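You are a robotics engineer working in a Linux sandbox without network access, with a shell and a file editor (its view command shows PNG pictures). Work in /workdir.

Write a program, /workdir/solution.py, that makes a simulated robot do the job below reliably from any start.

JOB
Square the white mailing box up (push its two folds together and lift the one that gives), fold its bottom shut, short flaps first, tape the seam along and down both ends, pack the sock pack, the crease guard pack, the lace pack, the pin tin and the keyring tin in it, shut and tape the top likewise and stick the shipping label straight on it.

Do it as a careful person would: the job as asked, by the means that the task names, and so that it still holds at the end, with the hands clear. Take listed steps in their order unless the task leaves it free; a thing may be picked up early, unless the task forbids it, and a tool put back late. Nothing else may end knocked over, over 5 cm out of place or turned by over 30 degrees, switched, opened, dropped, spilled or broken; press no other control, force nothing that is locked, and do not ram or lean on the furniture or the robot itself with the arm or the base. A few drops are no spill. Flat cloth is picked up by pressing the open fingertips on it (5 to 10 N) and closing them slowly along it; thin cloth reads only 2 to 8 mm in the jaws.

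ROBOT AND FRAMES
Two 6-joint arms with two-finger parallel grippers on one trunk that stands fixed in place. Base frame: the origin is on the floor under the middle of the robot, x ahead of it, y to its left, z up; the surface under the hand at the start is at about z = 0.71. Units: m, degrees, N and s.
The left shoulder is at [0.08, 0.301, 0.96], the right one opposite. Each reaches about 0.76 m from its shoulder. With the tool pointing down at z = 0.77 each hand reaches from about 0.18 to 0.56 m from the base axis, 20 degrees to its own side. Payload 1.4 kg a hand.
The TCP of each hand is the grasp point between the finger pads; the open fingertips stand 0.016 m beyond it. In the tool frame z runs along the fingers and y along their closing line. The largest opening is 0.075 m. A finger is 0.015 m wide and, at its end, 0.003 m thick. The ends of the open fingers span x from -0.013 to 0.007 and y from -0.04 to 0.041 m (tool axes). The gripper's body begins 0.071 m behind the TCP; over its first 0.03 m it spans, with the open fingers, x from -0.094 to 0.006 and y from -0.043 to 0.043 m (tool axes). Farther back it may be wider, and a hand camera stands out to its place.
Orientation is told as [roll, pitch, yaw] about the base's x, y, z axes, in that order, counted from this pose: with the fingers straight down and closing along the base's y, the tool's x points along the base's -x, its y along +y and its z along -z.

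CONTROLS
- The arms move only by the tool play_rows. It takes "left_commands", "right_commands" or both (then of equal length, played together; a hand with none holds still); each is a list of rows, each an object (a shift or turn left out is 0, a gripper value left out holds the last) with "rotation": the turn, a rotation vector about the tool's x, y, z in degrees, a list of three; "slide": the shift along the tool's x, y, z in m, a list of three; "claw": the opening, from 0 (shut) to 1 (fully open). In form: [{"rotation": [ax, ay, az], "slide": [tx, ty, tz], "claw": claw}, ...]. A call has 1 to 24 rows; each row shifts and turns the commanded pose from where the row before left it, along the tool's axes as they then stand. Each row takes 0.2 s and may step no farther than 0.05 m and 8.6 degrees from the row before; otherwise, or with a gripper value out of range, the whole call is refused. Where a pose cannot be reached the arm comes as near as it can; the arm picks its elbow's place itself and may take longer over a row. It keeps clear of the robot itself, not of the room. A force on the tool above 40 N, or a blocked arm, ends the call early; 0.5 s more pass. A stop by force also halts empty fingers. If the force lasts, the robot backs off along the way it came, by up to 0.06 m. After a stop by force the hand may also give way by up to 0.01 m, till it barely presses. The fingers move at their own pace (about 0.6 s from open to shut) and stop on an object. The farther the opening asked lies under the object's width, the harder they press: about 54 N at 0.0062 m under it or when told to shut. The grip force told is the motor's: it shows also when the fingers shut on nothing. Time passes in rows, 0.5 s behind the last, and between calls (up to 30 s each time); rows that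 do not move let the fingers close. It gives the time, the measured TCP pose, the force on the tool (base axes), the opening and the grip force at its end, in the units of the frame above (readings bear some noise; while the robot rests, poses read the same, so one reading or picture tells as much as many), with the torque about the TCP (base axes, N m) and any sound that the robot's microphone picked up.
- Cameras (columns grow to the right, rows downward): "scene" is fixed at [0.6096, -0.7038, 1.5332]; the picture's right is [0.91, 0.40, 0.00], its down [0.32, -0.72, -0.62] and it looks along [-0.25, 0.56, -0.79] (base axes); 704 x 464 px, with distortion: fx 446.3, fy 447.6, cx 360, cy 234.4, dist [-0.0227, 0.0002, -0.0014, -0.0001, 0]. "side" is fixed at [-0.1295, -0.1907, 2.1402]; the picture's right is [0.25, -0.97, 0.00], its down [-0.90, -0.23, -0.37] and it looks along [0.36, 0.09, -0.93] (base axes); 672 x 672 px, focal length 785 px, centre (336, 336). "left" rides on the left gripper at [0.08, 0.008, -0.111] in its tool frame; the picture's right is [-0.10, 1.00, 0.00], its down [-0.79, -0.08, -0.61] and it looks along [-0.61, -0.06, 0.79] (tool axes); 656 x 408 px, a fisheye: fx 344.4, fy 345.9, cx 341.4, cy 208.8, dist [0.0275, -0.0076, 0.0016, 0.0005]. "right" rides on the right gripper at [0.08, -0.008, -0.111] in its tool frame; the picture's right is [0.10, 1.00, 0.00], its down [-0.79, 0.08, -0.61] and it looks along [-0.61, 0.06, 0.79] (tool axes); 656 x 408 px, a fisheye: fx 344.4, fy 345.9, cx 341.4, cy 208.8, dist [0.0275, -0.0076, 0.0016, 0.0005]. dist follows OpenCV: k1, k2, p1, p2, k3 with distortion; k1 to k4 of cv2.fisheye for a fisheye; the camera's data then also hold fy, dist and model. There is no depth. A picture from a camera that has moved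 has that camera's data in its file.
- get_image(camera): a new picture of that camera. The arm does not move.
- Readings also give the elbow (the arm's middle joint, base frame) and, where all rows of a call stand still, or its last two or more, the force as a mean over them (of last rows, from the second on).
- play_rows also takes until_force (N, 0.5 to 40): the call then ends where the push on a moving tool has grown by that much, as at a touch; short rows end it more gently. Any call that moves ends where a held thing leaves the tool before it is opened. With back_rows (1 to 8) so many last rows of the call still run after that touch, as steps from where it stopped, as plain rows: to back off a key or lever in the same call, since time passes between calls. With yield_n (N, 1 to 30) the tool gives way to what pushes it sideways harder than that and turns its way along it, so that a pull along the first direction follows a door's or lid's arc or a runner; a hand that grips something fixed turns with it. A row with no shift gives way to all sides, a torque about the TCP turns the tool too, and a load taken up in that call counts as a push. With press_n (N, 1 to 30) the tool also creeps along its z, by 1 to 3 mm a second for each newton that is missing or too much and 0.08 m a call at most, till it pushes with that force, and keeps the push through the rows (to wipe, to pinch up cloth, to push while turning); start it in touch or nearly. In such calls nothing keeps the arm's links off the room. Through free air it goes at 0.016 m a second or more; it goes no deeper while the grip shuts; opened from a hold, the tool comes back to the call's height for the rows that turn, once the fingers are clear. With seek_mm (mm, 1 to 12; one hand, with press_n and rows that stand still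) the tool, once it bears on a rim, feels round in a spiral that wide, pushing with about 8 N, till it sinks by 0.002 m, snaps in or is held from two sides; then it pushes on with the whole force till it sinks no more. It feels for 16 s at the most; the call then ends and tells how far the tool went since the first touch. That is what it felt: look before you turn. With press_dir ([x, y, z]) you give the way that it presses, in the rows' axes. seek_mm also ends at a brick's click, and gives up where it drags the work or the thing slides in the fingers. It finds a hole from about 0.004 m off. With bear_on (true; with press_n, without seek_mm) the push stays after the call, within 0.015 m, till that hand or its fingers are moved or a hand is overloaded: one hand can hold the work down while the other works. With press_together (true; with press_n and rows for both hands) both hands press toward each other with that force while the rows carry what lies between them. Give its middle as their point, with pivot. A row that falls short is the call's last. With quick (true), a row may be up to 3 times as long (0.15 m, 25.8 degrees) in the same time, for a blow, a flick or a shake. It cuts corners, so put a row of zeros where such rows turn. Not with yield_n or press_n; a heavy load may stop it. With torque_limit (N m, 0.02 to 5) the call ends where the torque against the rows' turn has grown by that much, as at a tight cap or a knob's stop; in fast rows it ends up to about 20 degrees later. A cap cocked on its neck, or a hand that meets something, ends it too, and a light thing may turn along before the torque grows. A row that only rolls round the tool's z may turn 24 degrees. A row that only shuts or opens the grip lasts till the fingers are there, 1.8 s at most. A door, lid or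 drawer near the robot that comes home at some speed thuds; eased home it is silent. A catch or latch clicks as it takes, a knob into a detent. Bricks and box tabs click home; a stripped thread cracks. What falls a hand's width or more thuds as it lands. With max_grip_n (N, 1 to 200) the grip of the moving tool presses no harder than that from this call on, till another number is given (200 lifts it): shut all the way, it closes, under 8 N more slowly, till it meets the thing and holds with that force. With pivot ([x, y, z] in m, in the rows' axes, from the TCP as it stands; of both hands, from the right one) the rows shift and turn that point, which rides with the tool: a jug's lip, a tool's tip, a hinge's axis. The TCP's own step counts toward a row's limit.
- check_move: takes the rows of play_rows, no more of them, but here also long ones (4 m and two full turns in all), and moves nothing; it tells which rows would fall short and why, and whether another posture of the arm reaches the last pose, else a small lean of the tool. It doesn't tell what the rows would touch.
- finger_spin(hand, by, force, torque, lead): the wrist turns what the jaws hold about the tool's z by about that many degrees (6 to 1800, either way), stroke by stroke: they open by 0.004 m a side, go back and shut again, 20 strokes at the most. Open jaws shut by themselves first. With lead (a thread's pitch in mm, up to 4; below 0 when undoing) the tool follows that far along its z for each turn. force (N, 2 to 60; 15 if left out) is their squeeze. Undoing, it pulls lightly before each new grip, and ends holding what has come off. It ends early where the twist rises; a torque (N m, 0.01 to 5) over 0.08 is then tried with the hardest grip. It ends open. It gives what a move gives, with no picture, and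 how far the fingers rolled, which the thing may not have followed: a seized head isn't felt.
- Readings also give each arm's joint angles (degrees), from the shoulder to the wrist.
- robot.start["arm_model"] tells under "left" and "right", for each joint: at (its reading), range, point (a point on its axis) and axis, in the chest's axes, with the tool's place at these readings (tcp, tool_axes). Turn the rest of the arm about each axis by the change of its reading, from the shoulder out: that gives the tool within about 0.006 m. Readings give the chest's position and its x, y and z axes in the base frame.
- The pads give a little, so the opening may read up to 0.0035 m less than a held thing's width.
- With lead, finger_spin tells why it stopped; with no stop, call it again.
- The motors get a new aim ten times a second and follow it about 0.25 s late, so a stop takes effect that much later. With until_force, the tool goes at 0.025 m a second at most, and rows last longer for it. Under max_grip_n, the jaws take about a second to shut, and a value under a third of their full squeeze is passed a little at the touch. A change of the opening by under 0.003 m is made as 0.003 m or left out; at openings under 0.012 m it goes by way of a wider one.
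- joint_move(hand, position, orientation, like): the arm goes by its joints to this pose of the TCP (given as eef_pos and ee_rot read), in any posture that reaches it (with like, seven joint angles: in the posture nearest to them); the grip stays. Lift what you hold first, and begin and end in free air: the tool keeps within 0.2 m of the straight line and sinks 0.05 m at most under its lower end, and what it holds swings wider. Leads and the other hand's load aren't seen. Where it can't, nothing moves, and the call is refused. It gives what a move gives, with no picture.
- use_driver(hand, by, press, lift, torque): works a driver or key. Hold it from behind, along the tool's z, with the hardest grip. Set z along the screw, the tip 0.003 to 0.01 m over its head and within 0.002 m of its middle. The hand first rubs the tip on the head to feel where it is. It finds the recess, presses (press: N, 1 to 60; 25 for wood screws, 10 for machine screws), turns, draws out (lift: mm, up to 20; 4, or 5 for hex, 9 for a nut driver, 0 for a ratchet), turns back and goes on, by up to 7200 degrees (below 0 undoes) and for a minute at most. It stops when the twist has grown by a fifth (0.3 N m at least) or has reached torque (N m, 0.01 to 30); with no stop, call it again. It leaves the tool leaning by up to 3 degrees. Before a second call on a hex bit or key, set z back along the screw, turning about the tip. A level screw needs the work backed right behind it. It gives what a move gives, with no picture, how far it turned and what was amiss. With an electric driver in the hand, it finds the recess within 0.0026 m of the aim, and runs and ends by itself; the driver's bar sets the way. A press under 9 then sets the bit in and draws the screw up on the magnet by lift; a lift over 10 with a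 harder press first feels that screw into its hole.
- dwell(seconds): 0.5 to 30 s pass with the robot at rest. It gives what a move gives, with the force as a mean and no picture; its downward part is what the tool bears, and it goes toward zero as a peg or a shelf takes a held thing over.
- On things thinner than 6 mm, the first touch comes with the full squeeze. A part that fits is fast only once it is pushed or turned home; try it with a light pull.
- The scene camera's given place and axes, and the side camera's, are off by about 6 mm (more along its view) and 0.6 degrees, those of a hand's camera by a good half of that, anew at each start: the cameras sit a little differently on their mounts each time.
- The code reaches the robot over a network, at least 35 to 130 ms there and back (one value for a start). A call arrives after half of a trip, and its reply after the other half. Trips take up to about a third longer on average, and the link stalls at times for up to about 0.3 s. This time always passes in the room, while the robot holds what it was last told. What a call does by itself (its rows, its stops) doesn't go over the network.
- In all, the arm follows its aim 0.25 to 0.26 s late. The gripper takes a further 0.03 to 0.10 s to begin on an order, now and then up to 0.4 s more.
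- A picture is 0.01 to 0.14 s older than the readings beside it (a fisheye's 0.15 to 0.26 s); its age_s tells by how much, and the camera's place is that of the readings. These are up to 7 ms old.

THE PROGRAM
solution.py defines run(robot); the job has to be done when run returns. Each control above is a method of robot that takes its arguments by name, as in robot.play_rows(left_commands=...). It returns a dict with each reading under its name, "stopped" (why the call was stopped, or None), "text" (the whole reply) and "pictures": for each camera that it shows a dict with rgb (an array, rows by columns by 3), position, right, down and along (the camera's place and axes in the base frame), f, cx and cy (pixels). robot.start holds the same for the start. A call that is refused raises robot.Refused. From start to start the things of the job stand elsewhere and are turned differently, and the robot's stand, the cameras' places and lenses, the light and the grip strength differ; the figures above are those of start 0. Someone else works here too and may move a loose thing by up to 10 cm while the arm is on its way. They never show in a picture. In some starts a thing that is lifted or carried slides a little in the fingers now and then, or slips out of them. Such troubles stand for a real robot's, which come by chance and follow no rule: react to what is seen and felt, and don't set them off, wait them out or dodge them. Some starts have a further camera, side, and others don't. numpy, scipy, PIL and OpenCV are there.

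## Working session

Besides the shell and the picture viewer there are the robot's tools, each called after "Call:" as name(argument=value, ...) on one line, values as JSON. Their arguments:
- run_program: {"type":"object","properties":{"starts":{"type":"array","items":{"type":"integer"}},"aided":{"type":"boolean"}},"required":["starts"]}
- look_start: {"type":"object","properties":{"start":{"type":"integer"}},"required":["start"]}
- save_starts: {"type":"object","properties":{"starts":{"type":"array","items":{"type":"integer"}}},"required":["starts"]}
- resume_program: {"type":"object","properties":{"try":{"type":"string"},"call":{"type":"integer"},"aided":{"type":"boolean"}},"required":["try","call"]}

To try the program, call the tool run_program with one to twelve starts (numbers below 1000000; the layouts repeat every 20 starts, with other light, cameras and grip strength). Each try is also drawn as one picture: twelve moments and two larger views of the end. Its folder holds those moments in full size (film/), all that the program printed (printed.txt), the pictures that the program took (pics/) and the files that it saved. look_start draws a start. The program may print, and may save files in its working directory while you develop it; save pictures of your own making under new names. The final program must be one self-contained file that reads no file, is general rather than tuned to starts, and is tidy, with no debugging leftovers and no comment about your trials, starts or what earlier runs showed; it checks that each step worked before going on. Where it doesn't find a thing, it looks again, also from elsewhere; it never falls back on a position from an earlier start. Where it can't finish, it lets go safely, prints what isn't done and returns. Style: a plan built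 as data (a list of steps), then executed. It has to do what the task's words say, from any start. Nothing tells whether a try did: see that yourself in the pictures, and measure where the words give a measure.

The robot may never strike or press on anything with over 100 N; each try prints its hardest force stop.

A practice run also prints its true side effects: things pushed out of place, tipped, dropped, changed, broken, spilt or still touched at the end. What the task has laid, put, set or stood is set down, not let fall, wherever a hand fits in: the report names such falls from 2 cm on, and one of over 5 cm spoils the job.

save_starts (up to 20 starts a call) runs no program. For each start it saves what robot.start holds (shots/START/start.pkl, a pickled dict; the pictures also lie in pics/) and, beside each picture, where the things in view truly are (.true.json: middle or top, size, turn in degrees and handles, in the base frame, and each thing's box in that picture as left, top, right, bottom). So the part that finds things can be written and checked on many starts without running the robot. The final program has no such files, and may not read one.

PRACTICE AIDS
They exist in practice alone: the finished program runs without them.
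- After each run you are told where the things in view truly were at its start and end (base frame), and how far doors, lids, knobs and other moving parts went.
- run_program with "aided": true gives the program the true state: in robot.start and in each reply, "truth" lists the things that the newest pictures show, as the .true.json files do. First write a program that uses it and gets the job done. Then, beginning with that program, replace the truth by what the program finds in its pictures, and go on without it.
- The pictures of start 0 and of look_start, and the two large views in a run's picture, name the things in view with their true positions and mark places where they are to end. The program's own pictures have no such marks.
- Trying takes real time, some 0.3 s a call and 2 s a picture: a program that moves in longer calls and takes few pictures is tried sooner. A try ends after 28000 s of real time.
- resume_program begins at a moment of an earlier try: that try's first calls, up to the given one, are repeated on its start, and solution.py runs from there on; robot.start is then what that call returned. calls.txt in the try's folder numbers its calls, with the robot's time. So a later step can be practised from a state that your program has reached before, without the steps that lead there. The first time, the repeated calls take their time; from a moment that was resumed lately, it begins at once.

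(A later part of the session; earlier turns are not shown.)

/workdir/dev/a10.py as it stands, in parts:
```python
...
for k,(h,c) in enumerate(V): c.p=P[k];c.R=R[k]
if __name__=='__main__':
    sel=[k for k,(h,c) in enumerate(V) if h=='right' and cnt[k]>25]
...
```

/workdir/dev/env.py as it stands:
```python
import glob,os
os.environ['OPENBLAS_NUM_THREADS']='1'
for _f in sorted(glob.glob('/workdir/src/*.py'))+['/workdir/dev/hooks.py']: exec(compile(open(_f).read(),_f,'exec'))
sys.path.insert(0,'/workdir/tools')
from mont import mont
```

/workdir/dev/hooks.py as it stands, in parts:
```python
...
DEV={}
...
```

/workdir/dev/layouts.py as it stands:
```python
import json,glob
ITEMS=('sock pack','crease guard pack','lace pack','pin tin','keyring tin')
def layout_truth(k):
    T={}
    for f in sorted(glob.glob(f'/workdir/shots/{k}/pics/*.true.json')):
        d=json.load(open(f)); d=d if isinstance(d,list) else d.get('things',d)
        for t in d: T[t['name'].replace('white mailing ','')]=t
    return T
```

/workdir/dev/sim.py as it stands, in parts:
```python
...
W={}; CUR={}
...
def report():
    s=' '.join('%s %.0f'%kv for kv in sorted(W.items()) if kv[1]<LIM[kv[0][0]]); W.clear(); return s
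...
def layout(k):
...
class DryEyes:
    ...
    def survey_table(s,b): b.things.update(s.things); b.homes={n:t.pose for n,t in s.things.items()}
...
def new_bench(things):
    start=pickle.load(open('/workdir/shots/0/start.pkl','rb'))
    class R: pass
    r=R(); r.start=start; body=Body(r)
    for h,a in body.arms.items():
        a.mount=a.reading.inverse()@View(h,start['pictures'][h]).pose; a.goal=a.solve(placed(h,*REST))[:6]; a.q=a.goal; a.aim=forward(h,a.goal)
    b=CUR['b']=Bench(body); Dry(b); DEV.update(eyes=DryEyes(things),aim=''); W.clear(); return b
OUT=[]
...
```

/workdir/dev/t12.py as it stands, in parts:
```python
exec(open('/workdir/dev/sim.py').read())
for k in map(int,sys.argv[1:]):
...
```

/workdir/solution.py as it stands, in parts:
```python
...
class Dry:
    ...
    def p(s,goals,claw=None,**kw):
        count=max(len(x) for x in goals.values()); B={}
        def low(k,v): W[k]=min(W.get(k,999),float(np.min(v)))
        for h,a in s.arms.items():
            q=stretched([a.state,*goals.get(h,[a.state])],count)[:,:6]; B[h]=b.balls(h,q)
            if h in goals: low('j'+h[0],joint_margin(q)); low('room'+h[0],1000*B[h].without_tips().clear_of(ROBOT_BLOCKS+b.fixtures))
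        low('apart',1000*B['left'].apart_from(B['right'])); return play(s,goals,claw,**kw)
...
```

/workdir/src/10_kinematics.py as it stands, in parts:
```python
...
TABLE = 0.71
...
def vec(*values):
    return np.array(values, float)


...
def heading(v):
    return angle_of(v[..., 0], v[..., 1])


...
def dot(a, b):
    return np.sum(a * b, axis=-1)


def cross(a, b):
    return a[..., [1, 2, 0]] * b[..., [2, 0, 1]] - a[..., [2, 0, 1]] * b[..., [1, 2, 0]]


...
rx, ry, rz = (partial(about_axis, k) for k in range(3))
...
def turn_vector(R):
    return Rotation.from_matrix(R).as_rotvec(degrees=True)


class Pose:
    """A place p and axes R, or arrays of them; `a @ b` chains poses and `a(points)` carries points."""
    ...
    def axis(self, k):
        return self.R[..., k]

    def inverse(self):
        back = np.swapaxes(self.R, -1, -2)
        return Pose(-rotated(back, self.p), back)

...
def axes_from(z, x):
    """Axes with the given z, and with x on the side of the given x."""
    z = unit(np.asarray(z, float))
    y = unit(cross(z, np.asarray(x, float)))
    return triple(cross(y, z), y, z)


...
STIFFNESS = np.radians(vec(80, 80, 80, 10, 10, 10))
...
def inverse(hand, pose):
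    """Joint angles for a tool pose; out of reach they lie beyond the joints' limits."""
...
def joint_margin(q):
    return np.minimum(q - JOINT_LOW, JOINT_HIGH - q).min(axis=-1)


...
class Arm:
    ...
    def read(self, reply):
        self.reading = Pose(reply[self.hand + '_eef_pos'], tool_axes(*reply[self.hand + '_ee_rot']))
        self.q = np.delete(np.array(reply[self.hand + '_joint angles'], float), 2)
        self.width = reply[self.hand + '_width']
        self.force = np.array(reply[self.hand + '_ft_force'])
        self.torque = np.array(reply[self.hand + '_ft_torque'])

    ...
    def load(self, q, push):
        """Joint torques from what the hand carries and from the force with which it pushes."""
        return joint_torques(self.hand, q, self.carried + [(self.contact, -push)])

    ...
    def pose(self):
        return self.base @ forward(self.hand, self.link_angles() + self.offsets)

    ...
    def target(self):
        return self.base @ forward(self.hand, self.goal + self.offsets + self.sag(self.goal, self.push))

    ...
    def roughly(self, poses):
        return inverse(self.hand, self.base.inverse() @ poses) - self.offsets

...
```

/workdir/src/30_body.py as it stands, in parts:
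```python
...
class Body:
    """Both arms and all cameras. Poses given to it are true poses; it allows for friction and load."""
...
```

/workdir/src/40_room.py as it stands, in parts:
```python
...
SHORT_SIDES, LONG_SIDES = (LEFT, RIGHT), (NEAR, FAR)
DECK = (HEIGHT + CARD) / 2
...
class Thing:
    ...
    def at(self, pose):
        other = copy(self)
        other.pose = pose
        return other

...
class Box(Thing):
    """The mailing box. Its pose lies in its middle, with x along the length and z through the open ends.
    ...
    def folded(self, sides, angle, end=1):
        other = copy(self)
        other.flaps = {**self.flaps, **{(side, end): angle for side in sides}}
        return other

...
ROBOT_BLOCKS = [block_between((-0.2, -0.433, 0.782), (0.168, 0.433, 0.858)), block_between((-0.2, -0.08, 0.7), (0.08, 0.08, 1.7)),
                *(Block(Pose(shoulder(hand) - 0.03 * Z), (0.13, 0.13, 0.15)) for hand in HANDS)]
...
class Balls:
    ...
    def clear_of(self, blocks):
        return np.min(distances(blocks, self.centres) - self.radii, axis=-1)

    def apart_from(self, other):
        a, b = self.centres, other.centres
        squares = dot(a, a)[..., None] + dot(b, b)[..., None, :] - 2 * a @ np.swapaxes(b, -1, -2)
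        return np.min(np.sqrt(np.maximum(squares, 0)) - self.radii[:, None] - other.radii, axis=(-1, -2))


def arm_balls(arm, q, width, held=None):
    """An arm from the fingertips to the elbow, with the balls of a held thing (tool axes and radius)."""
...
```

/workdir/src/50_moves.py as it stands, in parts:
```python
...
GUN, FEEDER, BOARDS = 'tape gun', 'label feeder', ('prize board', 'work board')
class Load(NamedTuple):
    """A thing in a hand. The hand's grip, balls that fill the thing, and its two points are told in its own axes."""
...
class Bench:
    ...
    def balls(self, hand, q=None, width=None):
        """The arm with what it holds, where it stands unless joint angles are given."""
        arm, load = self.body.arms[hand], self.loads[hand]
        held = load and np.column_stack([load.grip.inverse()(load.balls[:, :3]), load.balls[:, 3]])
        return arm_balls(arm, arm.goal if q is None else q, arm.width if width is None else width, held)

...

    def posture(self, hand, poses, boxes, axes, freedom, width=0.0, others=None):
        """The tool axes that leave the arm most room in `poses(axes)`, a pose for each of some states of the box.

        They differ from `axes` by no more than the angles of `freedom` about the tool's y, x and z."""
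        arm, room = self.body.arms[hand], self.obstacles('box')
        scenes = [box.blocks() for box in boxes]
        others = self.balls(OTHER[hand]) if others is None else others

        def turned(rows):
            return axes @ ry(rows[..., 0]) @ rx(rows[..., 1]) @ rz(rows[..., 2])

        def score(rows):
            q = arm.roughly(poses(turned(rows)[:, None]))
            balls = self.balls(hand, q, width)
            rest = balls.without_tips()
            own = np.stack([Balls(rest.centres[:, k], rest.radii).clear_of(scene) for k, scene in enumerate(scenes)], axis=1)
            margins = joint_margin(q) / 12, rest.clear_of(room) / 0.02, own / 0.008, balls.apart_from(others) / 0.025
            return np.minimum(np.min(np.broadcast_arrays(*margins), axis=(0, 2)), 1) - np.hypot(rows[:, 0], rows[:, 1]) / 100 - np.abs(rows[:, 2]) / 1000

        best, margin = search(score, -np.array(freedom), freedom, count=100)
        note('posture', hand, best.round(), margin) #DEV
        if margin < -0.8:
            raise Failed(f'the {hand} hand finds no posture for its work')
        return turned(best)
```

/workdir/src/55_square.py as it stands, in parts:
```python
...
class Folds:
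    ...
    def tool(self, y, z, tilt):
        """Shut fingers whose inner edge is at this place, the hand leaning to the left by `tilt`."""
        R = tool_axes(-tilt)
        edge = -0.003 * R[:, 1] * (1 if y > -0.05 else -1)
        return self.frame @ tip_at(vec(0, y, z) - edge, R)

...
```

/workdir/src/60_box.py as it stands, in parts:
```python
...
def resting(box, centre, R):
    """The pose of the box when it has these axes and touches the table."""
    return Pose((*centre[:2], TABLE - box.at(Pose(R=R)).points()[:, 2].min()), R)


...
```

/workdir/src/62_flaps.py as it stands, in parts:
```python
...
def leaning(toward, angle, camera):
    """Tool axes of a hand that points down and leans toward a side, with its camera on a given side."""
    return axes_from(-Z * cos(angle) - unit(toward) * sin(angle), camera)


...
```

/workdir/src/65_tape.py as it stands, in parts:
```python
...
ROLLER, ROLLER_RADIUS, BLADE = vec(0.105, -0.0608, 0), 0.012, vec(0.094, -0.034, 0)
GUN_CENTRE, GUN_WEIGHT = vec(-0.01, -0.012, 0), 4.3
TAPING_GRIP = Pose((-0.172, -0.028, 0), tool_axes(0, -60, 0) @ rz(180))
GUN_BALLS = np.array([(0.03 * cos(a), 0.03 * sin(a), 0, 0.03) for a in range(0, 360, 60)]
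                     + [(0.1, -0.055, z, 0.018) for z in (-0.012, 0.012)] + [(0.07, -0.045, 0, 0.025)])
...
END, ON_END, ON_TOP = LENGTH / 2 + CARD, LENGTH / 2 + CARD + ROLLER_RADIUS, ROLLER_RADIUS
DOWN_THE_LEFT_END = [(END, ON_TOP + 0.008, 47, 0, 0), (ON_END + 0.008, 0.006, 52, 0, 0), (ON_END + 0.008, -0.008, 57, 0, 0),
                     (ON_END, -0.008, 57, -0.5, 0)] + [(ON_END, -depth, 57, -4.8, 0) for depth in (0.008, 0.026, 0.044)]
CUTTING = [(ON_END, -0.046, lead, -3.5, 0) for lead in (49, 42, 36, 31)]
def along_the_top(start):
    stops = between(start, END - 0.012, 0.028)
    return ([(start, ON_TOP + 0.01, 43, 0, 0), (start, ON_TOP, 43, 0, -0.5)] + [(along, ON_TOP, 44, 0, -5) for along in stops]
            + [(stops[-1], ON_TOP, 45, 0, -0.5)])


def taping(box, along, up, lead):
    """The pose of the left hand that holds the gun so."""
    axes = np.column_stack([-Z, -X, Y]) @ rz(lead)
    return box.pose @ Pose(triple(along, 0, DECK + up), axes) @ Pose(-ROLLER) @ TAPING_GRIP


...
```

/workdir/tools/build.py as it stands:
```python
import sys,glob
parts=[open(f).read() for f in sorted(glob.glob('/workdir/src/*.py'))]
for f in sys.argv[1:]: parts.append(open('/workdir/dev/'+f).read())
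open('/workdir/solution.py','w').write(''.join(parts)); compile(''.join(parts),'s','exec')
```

```bash
cd /workdir; cat > dev/t14.py <<'E'
exec(open('/workdir/dev/sim.py').read())
def at_spot(x,y,d=0): return Pose((x,y,TABLE),rz(90+d+heading(vec(x-.06,y))/2))
def taping_box(b,x,y,top,d=0):
    box=Box(Pose()).folded(SHORT_SIDES+LONG_SIDES,90.)
    if top: box=box.folded(SHORT_SIDES+LONG_SIDES,90.,-1)
    box.top_end=1 if top else -1
    b.box=box.at(resting(box,(x,y,0),at_spot(x,y,d).R))
def try_tape(k,x,y,top,d=0,acts=(tack_seam,tape_seam)):
    th=layout(k); b=new_bench(th); b.survey=DryEyes(th).survey_table(b); taping_box(b,x,y,top,d); DEV['aim']='tape'; OUT.clear()
    b.load('left',Load(GUN,TAPING_GRIP,.023,GUN_BALLS,GUN_WEIGHT,GUN_CENTRE,ROLLER)); b.body.arms['left'].width=.022; o=''
    for act in acts:
        try: act(b); o+=' | '+report()
        except Failed as e: o+=' | FAILED '+'>'.join('%s:%d'%(f.name,f.lineno) for f in traceback.extract_tb(e.__traceback__)[1:4]); W.clear()
    print(k,x,y,top,d,o,*OUT,flush=True); return b
if __name__=='__main__' and len(sys.argv)>1:
    for a in eval(sys.argv[1]): try_tape(*a)
E
python3 dev/t14.py "[(7,.415,y,0,d) for y in (-.06,-.035,0) for d in (0,5)]" & python3 dev/t14.py "[(0,x,0.012,1,d) for x in (.345,.365,.385) for d in (0,-5)]" > /tmp/o2; wait; cat /tmp/o2; grep -n "" src/65_tape.py | sed -n '140,186p' | cut -c1-110
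```

```text
7 0.415 -0.06 0 0  |  | FAILED tape_seam:180>move:127>follow:120
7 0.415 -0.06 0 5  |  | FAILED tape_seam:180>move:127>follow:120
7 0.415 -0.035 0 0  |  | FAILED tape_seam:180>move:127>follow:120
7 0.415 -0.035 0 5  |  | FAILED tape_seam:180>move:127>follow:120
7 0.415 0 0 0  | jl -1 | 
7 0.415 0 0 5  |  | 
0 0.345 0.012 1 0  |  | apart 3 kr13@0.85 -30
0 0.345 0.012 1 -5  |  | apart -0 kr13@0.85 -31
0 0.365 0.012 1 0  |  | apart 4 kr13@0.85 -13 kr19@0.85 -14
0 0.365 0.012 1 -5  |  | apart 2 kr13@0.85 -16 kr19@0.85 -14
0 0.385 0.012 1 0  |  | kr19@0.85 -15
0 0.385 0.012 1 -5  |  | apart 3 kr19@0.85 -16
140:        if np.linalg.norm(arm.miss) > 0.03:
141:            raise Failed('the tape gun ran off the box')
142:        if until and until in body.heard:
143:            return leg
144:
145:
146:def finish_strip(bench, start):
147:    """Lay tape on the top and down the left end, and cut it there by tipping the blade onto it."""
148:    roll_along(bench, along_the_top(start) + DOWN_THE_LEFT_END)
149:    cut = roll_along(bench, CUTTING, until='snap')
150:    roll_along(bench, [(*(cut or CUTTING[-1])[:3], 0, 0), (ON_END + 0.03, -0.04, 40, 0, 0)])
151:    bench.body.withdraw({'right': 0.04 * Z})
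152:    if not cut:
153:        raise Failed('the tape was not cut')
154:
155:
156:def tack_seam(bench):
157:    """A short strip keeps the flaps shut, so that the right hand can leave the seam to the gun."""
158:    bench.travel({'left': taping(bench.box, ON_END + 0.04, 0.01, 45)})
159:    press_seam(bench, 0.065)
160:    bench.travel({'left': taping(bench.box, 0.08, ON_TOP + 0.025, 43)})
161:    bench.body.settle(['left'], 0.003)
162:    finish_strip(bench, 0.08)
163:
164:
165:def tape_seam(bench):
166:    """One strip from down the right end to down the left one. Only a steep gun gets its roller onto the r
167:    body, box = bench.body, bench.box
168:    along, toward = box.pose.axis(0), box.pose.axis(1)
169:    lead = next((a for a in range(16, 30) if joint_margin(body.arms['left'].roughly(taping(box, -ON_END - 
170:    depth = np.interp(lead, (20, 30), (0.028, 0.015))
171:    onto = [(-ON_END, rise - depth, lead, push, 0) for rise, push in ((0, 0.5), (0, 3.5), (0.002, 4.5), (0
172:    over = [(-ON_END, -0.005, lead + 3, 0.5, 0), (-ON_END - 0.002, ON_TOP, lead + 9, 0, 0), (-END, ON_TOP 
173:    gun = bench.balls('left', body.arms['left'].roughly(taping(box, *np.transpose(onto[:1] + over + along_
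174:    spot = partial(touching, box.pose((-0.084, 0.072, DECK)), -Z)
175:    bearing = spot(bench.posture('right', spot, [box], leaning(toward - 0.3 * along, 16, -along - 0.2 * to
176:    bench.retire(['right'])
177:    bench.travel({'left': taping(box, -ON_END - 0.03, -0.015, lead + 6)})
178:    bench.travel({'right': bearing.shifted(0.025 * Z)}, claw=0)
179:    confirm(bench, 'box')
180:    body.move({'left': taping(box, -ON_END - 0.012, -depth, lead)}, step=0.01)
181:    body.settle(HANDS, 0.003)
182:    body.move({'right': bearing}, step=0.008)
183:    body.move({'right': bearing}, {'right': -17 * Z}, rest=1)
184:    stuck = roll_along(bench, onto, until='rip')
185:    if not stuck:
186:        raise Failed('the tape did not stick to the right end')
```

```bash
cd /workdir; cat > dev/t15.py <<'E'
exec(open('/workdir/dev/t14.py').read().split("if __name__")[0])
th=layout(0); b=new_bench(th); DryEyes(th).survey_table(b); arm=b.body.arms['left']
for top in (0,1):
  for d in (0,6):
    print('top',top,'d',d,' (lead for margin>5 / best margin at lead<=30 / margin rest)')
    for x in (.345,.365,.39,.415):
        o='%.3f'%x
        for y in (-.06,-.04,-.02,0,.02,.04):
            taping_box(b,x,y,top,d); box=b.box
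            m=joint_margin(arm.roughly(taping(box,-ON_END-.015,-.02,np.arange(16.,31)))); lead=next((16+i for i,v in enumerate(m) if v>5),99)
            rest=joint_margin(arm.roughly(taping(box,*np.transpose(along_the_top(-.1)+DOWN_THE_LEFT_END+CUTTING+[(ON_END+.04,.01,45,0,0)])[:3]))).min()
            o+='   %2d/%3.0f/%3.0f'%(lead,m.max(),rest)
        print(o)
_c=Body.commands
def commands(s,h,st):
    out=_c(s,h,st)
    if h=='right' and st[-1][8]<-10: a=s.arms[h]; print(st[-1][6:].round(1),'goal',a.target.p,'cmd',out[-1].p,'z',a.target.axis(2),out[-1].axis(2),'x',a.target.axis(0),out[-1].axis(0)) if abs(st[-1][7])>4 or not st[-1][7] else 0
    return out
Body.commands=commands
try_tape(0,.365,.012,1,0,acts=(tape_seam,))
E
python3 dev/t15.py | uniq | cut -c1-220
```

```text
top 0 d 0  (lead for margin>5 / best margin at lead<=30 / margin rest)
0.345   28/ 19/  5   27/ 21/  1   25/ 23/ -2   24/ 24/ -6   23/ 25/-10   23/ 26/-13
0.365   29/ 16/  6   28/ 19/  3   26/ 22/ -0   25/ 23/ -4   24/ 24/ -7   23/ 25/-11
0.390   99/-12/  7   29/ 15/  4   28/ 19/  1   27/ 21/ -2   25/ 23/ -5   24/ 24/ -8
0.415   99/-29/  7   99/-16/  5   30/ 13/  2   28/ 18/ -1   27/ 20/ -3   26/ 22/ -6
top 0 d 6  (lead for margin>5 / best margin at lead<=30 / margin rest)
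0.345   28/ 18/  8   27/ 20/  4   26/ 22/  0   25/ 23/ -4   24/ 24/ -9   23/ 25/-13
0.365   29/ 15/ 11   28/ 19/  7   27/ 21/  3   26/ 22/ -1   25/ 24/ -4   24/ 24/ -8
0.390   99/-13/ 13   30/ 14/ 10   28/ 18/  7   27/ 21/  3   26/ 22/ -0   25/ 24/ -4
0.415   99/-29/ 15   99/-17/ 12   30/ 13/  9   29/ 17/  6   27/ 20/  3   26/ 22/ -0
top 1 d 0  (lead for margin>5 / best margin at lead<=30 / margin rest)
0.345   19/ 43/ 25   18/ 44/ 21   16/ 45/ 18   16/ 46/ 14   16/ 46/ 11   16/ 46/  7
0.365   21/ 42/ 25   19/ 44/ 23   17/ 45/ 20   16/ 45/ 17   16/ 46/ 13   16/ 46/ 10
0.390   22/ 41/ 26   21/ 42/ 25   19/ 43/ 22   17/ 44/ 19   16/ 45/ 16   16/ 46/ 13
0.415   24/ 38/ 26   22/ 40/ 26   21/ 42/ 24   19/ 43/ 21   18/ 44/ 18   16/ 45/ 15
top 1 d 6  (lead for margin>5 / best margin at lead<=30 / margin rest)
0.345   20/ 43/ 26   19/ 44/ 24   17/ 44/ 19   16/ 45/ 15   16/ 45/ 11   16/ 45/  7
0.365   21/ 42/ 26   20/ 43/ 25   18/ 44/ 23   17/ 45/ 19   16/ 45/ 15   16/ 45/ 11
0.390   23/ 40/ 26   21/ 42/ 26   20/ 43/ 25   18/ 44/ 23   17/ 45/ 20   16/ 45/ 16
0.415   25/ 38/ 27   23/ 40/ 26   22/ 42/ 26   20/ 43/ 25   19/ 44/ 23   17/ 45/ 20
[ -0.  -0. -17.] goal [ 0.29  -0.079  0.83 ] cmd [ 0.229 -0.131  0.781] z [ 0.366  0.213 -0.906] [ 0.095  0.046 -0.994] x [ 0.54  -0.841  0.021] [ 0.543 -0.839  0.013]
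[ -0.  -0. -17.] goal [ 0.29  -0.079  0.83 ] cmd [ 0.229 -0.13   0.781] z [ 0.365  0.213 -0.906] [ 0.096  0.048 -0.994] x [ 0.541 -0.841  0.02 ] [ 0.543 -0.839  0.012]
[  0.  -0. -17.] goal [ 0.29  -0.079  0.83 ] cmd [ 0.229 -0.13   0.781] z [ 0.365  0.213 -0.906] [ 0.096  0.048 -0.994] x [ 0.541 -0.841  0.02 ] [ 0.543 -0.839  0.012]
[ -0.  -0. -17.] goal [ 0.29  -0.079  0.83 ] cmd [ 0.229 -0.13   0.781] z [ 0.365  0.213 -0.906] [ 0.096  0.048 -0.994] x [ 0.541 -0.841  0.02 ] [ 0.543 -0.839  0.012]
[ -0.1   4.8 -17. ] goal [ 0.29  -0.079  0.83 ] cmd [ 0.239 -0.089  0.787] z [ 0.365  0.213 -0.906] [ 0.119  0.204 -0.972] x [ 0.541 -0.841  0.02 ] [ 0.575 -0.812 -0.1  ]
[ -0.  -0. -17.] goal [ 0.29  -0.079  0.83 ] cmd [ 0.231 -0.132  0.782] z [ 0.364  0.214 -0.907] [ 0.109  0.039 -0.993] x [ 0.541 -0.841  0.019] [ 0.541 -0.84   0.026]
0 0.365 0.012 1 0  | apart 4 kr13@0.85 -13 kr19@0.85 -14
```

```bash
cd /workdir; cat > dev/x40.py <<'E'
class Nominal:
    offsets=np.zeros(6); base=Pose()
    def __init__(s,h): s.hand=h
def run(robot):
    body=Body(robot); h='right'; here=body.arms[h].aim
    for z,zax,xax,w in ((.781,(.095,.046,-.994),(.543,-.839,.013),0),(.787,(.119,.204,-.972),(.575,-.812,-.1),0),(.781,(.095,.046,-.994),(.3,-.95,.013),0),(.781,(.095,.046,-.994),(0,-1,.013),0),(.76,(.17,0,-.98),(-1,0,0),0),(.76,(.3,0,-.95),(-1,0,0),0)):
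        R=axes_from(vec(*zax),vec(*xax)); poses=[Pose((x,-.131 if xax[0]>=0 else -.3,z),R) for x in np.arange(.28,.17,-.005)]
        rows=[]
        for a,b in zip([here]+poses,poses):
            c=a.inverse()@b; rows.append({'slide':c.p.tolist(),'rotation':turn_vector(c.R).tolist(),'claw':0})
        r=robot.check_move(right_commands=rows)
        print(r['text'][:420])
        print([round(1000*float(arm_balls(Nominal(h),inverse(h,p),0).clear_of(ROBOT_BLOCKS))) for p in poses])
E
python3 tools/build.py hooks.py x40.py
```

```text
(no output)
```

Call:
run_program(starts=[0], aided=true)

```text
start 0: the program ran to its end; ended at 0 s after 6 calls; force stops 0; side effects: none; picture: runs/083_start0/film.png
truly, at the start (base frame, m): white mailing box middle [0.335, 0.035, 0.712], turned -90.0 degrees; sock pack middle [0.445, 0.37, 0.735], turned -90.0 degrees; white mailing box inside top [0.29, 0.035, 0.798], turned -90.0 degrees; crease guard pack middle [0.35, 0.375, 0.733], turned -90.0 degrees; lace pack middle [0.26, 0.38, 0.729], turned -90.0 degrees; pin tin middle [0.405, 0.25, 0.729], turned -90.0 degrees; keyring tin middle [0.29, 0.255, 0.727], turned -90.0 degrees; shipping label middle [0.37, -0.512, 0.791], turned -90.0 degrees; prize board middle [0.35, 0.325, 0.713], turned -90.0 degrees; white mailing box back bottom flap middle [0.241, -0.135, 0.722], turned to 0.0 degrees (shut 90.0, open 0.0); white mailing box front bottom flap middle [0.241, 0.035, 0.712], turned to 0.0 degrees (shut 90.0, open 0.0); white mailing box left bottom flap middle [0.245, 0.07, 0.719], turned to 0.0 degrees (shut 90.0, open 0.0); white mailing box back wall middle [0.335, -0.135, 0.722], turned to 178.0 degrees (shut 90.0, open 0.0);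 white mailing box left wall middle [0.335, 0.07, 0.719], turned to 2.0 degrees (shut 90.0, open 0.0); white mailing box right bottom flap middle [0.245, -0.17, 0.715], turned to -0.0 degrees (shut 90.0, open 0.0); white mailing box right wall middle [0.335, -0.17, 0.715], turned to 2.0 degrees (shut 90.0, open 0.0)
truly, at the end (base frame, m): white mailing box middle [0.335, 0.035, 0.712], turned -90.0 degrees; sock pack middle [0.445, 0.37, 0.735], turned -90.0 degrees; white mailing box inside top [0.29, 0.035, 0.798], turned -90.0 degrees; crease guard pack middle [0.35, 0.375, 0.733], turned -90.0 degrees; lace pack middle [0.26, 0.38, 0.729], turned -90.0 degrees; pin tin middle [0.405, 0.25, 0.729], turned -90.0 degrees; keyring tin middle [0.29, 0.255, 0.727], turned -90.0 degrees; shipping label middle [0.37, -0.512, 0.791], turned -90.0 degrees; prize board middle [0.35, 0.325, 0.713], turned -90.0 degrees; white mailing box back bottom flap middle [0.241, -0.135, 0.722], turned to 0.0 degrees (shut 90.0, open 0.0); white mailing box front bottom flap middle [0.241, 0.035, 0.712], turned to 0.0 degrees (shut 90.0, open 0.0); white mailing box left bottom flap middle [0.245, 0.07, 0.719], turned to 0.0 degrees (shut 90.0, open 0.0); white mailing box back wall middle [0.335, -0.135, 0.722], turned to 178.0 degrees (shut 90.0, open 0.0); white mailing box left wall middle [0.335, 0.07, 0.719], turned to 2.0 degrees (shut 90.0, open 0.0); white mailing box right bottom flap middle [0.245, -0.17, 0.715], turned to -0.0 degrees (shut 90.0, open 0.0); white mailing box right wall middle [0.335, -0.17, 0.715], turned to 2.0 degrees (shut 90.0, open 0.0)
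truly, parts that move: white mailing box back bottom flap turns from 90 (shut) to 0 (open) degrees: 0 at the start, 0 to 0 on the way, 0 at the end; white mailing box front bottom flap turns from 90 (shut) to 0 (open) degrees: 0 at the start, 0 to 0 on the way, 0 at the end; white mailing box left bottom flap turns from 90 (shut) to 0 (open) degrees: 0 at the start, 0 to 0 on the way, 0 at the end; white mailing box back wall turns from 90 (shut) to 0 (open) degrees: 178 at the start, 178 to 178 on the way, 178 at the end; white mailing box left wall turns from 90 (shut) to 0 (open) degrees: 2 at the start, 2 to 2 on the way, 2 at the end; white mailing box right bottom flap turns from 90 (shut) to 0 (open) degrees: -0 at the start, -0 to -0 on the way, -0 at the end; white mailing box right wall turns from 90 (shut) to 0 (open) degrees: 2 at the start, 2 to 2 on the way, 2 at the end
right hand would fall short: row 4, 5, 6, 7, 8, 9, 10, 11, 12, 13, 14, 15, 16, 17, 18, 19, 20, 21, 22, 23 (row 4: the arm would meet the robot's body; short by 0.008 m and 0.0 degrees; no clear posture reaches the last pose from here)
[20, 15, 10, 5, 0, -5, -10, -13, -13, -13, -13, -17, -22, -27, -32, -34, -34, -34, -34, -34, -34, -34, -34]
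right hand would fall short: row 3, 4, 5, 6, 7, 8, 9, 10, 11, 12, 13, 14, 15, 16, 17, 18, 19, 20, 21, 22, 23 (row 3: the arm would meet the robot's body; short by 0.005 m and 0.0 degrees; no clear posture reaches the last pose from here)
[18, 14, 9, 5, 2, -1, -3, -3, -5, -10, -15, -20, -23, -23, -23, -23, -26, -26, -26, -26, -26, -30, -35]
right hand would fall short: row 7, 8, 9, 10, 11, 12, 13, 14, 15, 16, 17, 18, 19, 20, 21, 22, 23 (row 7: the arm would meet the robot's body; short by 0.007 m and 0.0 degrees; no clear posture reaches the last pose from here)
[35, 31, 26, 21, 16, 11, 6, 1, -4, -8, -10, -10, -11, -11, -16, -21, -26, -31, -32, -32, -33, -33, -33]
right hand would fall short: row 11, 12, 13, 14, 15, 16, 17, 18, 19, 20, 21, 22, 23 (row 11: the arm would meet the robot's body; short by 0.005 m and 0.0 degrees; no clear posture reaches the last pose from here)
[58, 53, 48, 43, 38, 33, 28, 23, 18, 13, 9, 4, -1, -6, -10, -11, -11, -11, -15, -20, -25, -30, -33]
right hand would fall short: row 2, 3, 4, 5, 6, 7, 8, 9, 10, 11, 12, 13, 14, 15, 16, 17, 18, 19, 20, 21, 22, 23 (row 2: the arm would meet the robot's body; short by 0.004 m and 0.0 degrees; no clear posture reaches the last pose from here; it does with the tool turned by [0.0, 30.0, 0.0] degrees about the base axes)
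[-9, -14, -19, -24, -25, -25, -25, -25, -25, -25, -25, -25, -25, -25, -25, -25, -25, -25, -25, -25, -25, -25, -25]
right hand would fall short: row 1, 2, 3, 4, 5, 6, 7, 8, 9, 10, 11, 12, 13, 14, 15, 16, 17, 18, 19, 20, 21, 22, 23 (row 1: the arm would meet the robot's body; short by 0.034 m and 2.0 degrees; no clear posture reaches the last pose from here)
[-21, -26, -31, -36, -39, -39, -39, -39, -39, -39, -39, -39, -39, -39, -39, -39, -39, -39, -39, -39, -39, -39, -39]
```

```bash
cd /workdir; sed -n '/^def chain/,$p' src/10_kinematics.py
```

```text
def chain(hand, q):
    """The tool's pose, and a point on each joint's axis and that axis."""
    s = SIDE[hand]
    q = np.moveaxis(q, -1, 0)
    base = rz(-s * q[0])
    upper = base @ ry(q[1])
    fore = base @ ry(q[1] + q[2] - 90)
    wrist = base @ ry(q[1] + q[2] + q[3] - 90)
    neck = wrist @ rz(s * (q[4] - 90))
    flange = neck @ rx(-s * q[5])
    links = shoulder(hand), 0.02 * base[..., 0], 0.264 * upper[..., 2], fore @ vec(0.245, 0, 0.06), 0.074 * wrist[..., 0], 0 * Z
    points = np.cumsum(np.swapaxes(triple(*links), -1, -2), axis=-2)
    axes = triple(-s * Z, base[..., 1], base[..., 1], base[..., 1], s * wrist[..., 2], -s * neck[..., 0])
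    return Pose(points[..., 5, :] + flange @ FLANGE_TO_TCP, flange @ FLANGE_TO_TOOL), points, np.swapaxes(axes, -1, -2)


def forward(hand, q):
    return chain(hand, q)[0]


def inverse(hand, pose):
    """Joint angles for a tool pose; out of reach they lie beyond the joints' limits."""
    s = SIDE[hand]
    flange = pose.R @ FLANGE_TO_TOOL.T
    centre = pose.p - flange @ FLANGE_TO_TCP - shoulder(hand)
    yaw = heading(centre)
    M = rz(-yaw) @ flange
    swing = np.degrees(np.arcsin(np.clip(M[..., 1, 0], -1, 1)))
    pitch = wrap(angle_of(M[..., 0, 0], -M[..., 2, 0]) - 60) + 60
    out = np.hypot(centre[..., 0], centre[..., 1]) - 0.02 - 0.074 * cos(pitch)
    up = centre[..., 2] + 0.074 * sin(pitch)
    upper, fore = 0.264, np.hypot(0.245, 0.06)
    c = (out ** 2 + up ** 2 - upper ** 2 - fore ** 2) / (2 * upper * fore)
    bend = np.degrees(np.arccos(np.clip(c, -1, 1)) - np.arccosh(np.maximum(c, 1)))
    lean = angle_of(up, out) - angle_of(upper + fore * cos(bend), fore * sin(bend))
    elbow = bend + angle_of(0.245, 0.06)
    return triple(-s * yaw, lean, elbow, pitch - lean - elbow + 90, 90 + s * swing, -s * angle_of(M[..., 1, 1], -M[..., 1, 2]))


def joint_margin(q):
    return np.minimum(q - JOINT_LOW, JOINT_HIGH - q).min(axis=-1)


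def joint_torques(hand, q, forces):
    """Torques of forces (base axes) at points (tool axes) about the six joints."""
    tool, points, axes = chain(hand, q)
    return sum((np.sum(cross(tool(at) - points, force) * axes, axis=1) for at, force in forces), np.zeros(6))


def own_weight_torques(hand, q):
    tool, points, axes = chain(hand, q)
    centres = np.vstack([(points[1:4] + points[2:5]) / 2, points[4] + 0.04 * tool.R[:, 2], tool((-0.029, 0, -0.09))])
    weights = np.triu(np.ones((6, 6)))[:, 1:] * vec(11.8, 9.8, 3.9, 3.4, 5.9)
    levers = weights @ centres - weights.sum(axis=1)[:, None] * points
    return np.sum(cross(levers, -Z) * axes, axis=1)


class Arm:
    """What is known of one arm: its calibration, its readings, its last command and its load.

    A state of the arm is six joint angles and the force with which its point of contact pushes."""

    def __init__(self, hand, reply):
        self.hand = hand
        self.offsets = np.zeros(6)
        self.base = Pose()
        self.mount = None
        self.carried = []
        self.contact, self.push = TIP, np.zeros(3)
        self.trim = np.zeros(6)
        self.slide = np.zeros(6)
        self.read(reply)
        self.aim = self.reading
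        self.goal = self.q

    def read(self, reply):
        self.reading = Pose(reply[self.hand + '_eef_pos'], tool_axes(*reply[self.hand + '_ee_rot']))
        self.q = np.delete(np.array(reply[self.hand + '_joint angles'], float), 2)
        self.width = reply[self.hand + '_width']
        self.force = np.array(reply[self.hand + '_ft_force'])
        self.torque = np.array(reply[self.hand + '_ft_torque'])

    @property
    def state(self):
        return np.r_[self.goal, self.push]

    def load(self, q, push):
        """Joint torques from what the hand carries and from the force with which it pushes."""
        return joint_torques(self.hand, q, self.carried + [(self.contact, -push)])

    def sag(self, q, push):
        return FLEX * (own_weight_torques(self.hand, q) + self.load(q, push))

    def link_angles(self):
        return self.q + self.sag(self.q, self.push) - BACKLASH * self.slide

    @property
    def pose(self):
        return self.base @ forward(self.hand, self.link_angles() + self.offsets)

    @property
    def target(self):
        return self.base @ forward(self.hand, self.goal + self.offsets + self.sag(self.goal, self.push))

    @property
    def miss(self):
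        """How far the point of contact is from where it was sent."""
        return self.pose(self.contact) - self.target(self.contact)

    def roughly(self, poses):
        return inverse(self.hand, self.base.inverse() @ poses) - self.offsets

    def solve(self, pose, push=np.zeros(3)):
        """The state that puts the tool at a pose while it pushes with this force."""
        q = self.roughly(pose)
        return np.r_[q - self.sag(q, push), push]
```

```bash
cd /workdir; python3 - <<'E'
p='src/10_kinematics.py'; s=open(p).read()
s=s.replace("return sum((np.sum(cross(tool(at) - points, force) * axes, axis=1) for at, force in forces), np.zeros(6))","return sum((dot(cross(tool(at)[..., None, :] - points, force), axes) for at, force in forces), np.zeros(6))")
open(p,'w').write(s)
p='src/50_moves.py'; s=open(p).read()
s=s.replace("def posture(self, hand, poses, boxes, axes, freedom, width=0.0, others=None):","def posture(self, hand, poses, boxes, axes, freedom, width=0.0, others=None, push=0 * Z):")
s=s.replace("""        They differ from `axes` by no more than the angles of `freedom` about the tool's y, x and z.\"\"\"""","""        They differ from `axes` by no more than the angles of `freedom` about the tool's y, x and z. The command for a push
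        lies well beyond the true pose, and the robot wants that clear of its trunk too.\"\"\"""")
s=s.replace("""            margins = joint_margin(q) / 12, rest.clear_of(room) / 0.02, own / 0.008, balls.apart_from(others) / 0.025
""","""            command = q - arm.load(q, push) / STIFFNESS
            margins = (joint_margin(q) / 12, rest.clear_of(room) / 0.02, own / 0.008, balls.apart_from(others) / 0.025,
                       joint_margin(command) / 6, self.balls(hand, command, width).clear_of(ROBOT_BLOCKS) / 0.012 - 0.8)
""")
open(p,'w').write(s)
E
cat > dev/t16.py <<'E'
exec(open('/workdir/dev/t14.py').read().split("if __name__")[0])
CUR['talk']=1; DEV['aim']=''
for top in (1,0):
 for k,x in ((12,.345),(0,.365),(6,.39),(7,.415)):
  th=layout(k); b=new_bench(th); DryEyes(th).survey_table(b); body=b.body; b.load('left',Load(GUN,TAPING_GRIP,.023,GUN_BALLS,GUN_WEIGHT,GUN_CENTRE,ROLLER)); b.body.arms['left'].width=.022
  for y in ((-.02,.02) if top else (-.05+(x-.345)*.7,)):
    taping_box(b,x,y,top,3); box=b.box; along,toward=box.pose.axis(0),box.pose.axis(1); OUT.clear()
    lead = next((a for a in range(16, 30) if joint_margin(body.arms['left'].roughly(taping(box, -ON_END - 0.015, -0.02, a))) > 5), 30)
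    legs=[(-ON_END-.012,-.025,lead,0,0),(-ON_END, -0.005, lead + 3, 0.5, 0), (-ON_END - 0.002, ON_TOP, lead + 9, 0, 0), (-END, ON_TOP + 0.009, 39, 0, 0)]
    gun = b.balls('left', body.arms['left'].roughly(taping(box, *np.transpose(legs + along_the_top(-0.1)[:6])[:3])))
    for side in (1,-1):
        spot = partial(touching, box.pose((-0.084, side*0.072, DECK)), -Z)
        try: b.posture('right', spot, [box], leaning(side*toward - 0.3 * along, 14, -along), (15, 15, 35), others=gun, push=-17*Z)
        except Failed: pass
    print(top,x,round(y,3),*[o.split('right')[1] for o in OUT],sep=' | ')
E
python3 dev/t16.py
```

```text
1 | 0.345 | -0.02 |  [-15.   3.  -0.] 0.03926 |  [-15.  -8.  35.] -0.1365
1 | 0.345 | 0.02 |  [-15.   4.  -4.] 0.1164 |  [-15.  -1.  34.] -0.26
1 | 0.365 | -0.02 |  [-15.   5.  -6.] 0.453 |  [-15.  -1.  32.] -0.1006
1 | 0.365 | 0.02 |  [-15.   9.   1.] 0.5007 |  [-15.  -1.  35.] -0.3409
1 | 0.39 | -0.02 |  [-9. 13. -2.] 0.8377 |  [-15.  -2.  32.] -0.05579
1 | 0.39 | 0.02 |  [-7. 15. -2.] 0.834 |  [-15.   2.  32.] -0.3902
1 | 0.415 | -0.02 |  [ -6.   9. -27.] 0.8639 |  [-15.   2.  27.] -0.0976
1 | 0.415 | 0.02 |  [ -4.  10. -31.] 0.8586 |  [-15.   8.  26.] -0.6324
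0 | 0.345 | -0.05 |  [ -7.   5. -18.] 0.8917 |  [-14.   1.  14.] 0.6507
0 | 0.365 | -0.036 |  [ -6.   5. -22.] 0.9015 |  [-15.   3.  14.] 0.4886
0 | 0.39 | -0.018 |  [ -6.   6. -16.] 0.8993 |  [-15.   5.  -4.] 0.2425
0 | 0.415 | -0.001 |  [ -6.   5. -19.] 0.908 |  [-15.   9.  -4.] -0.06169
```

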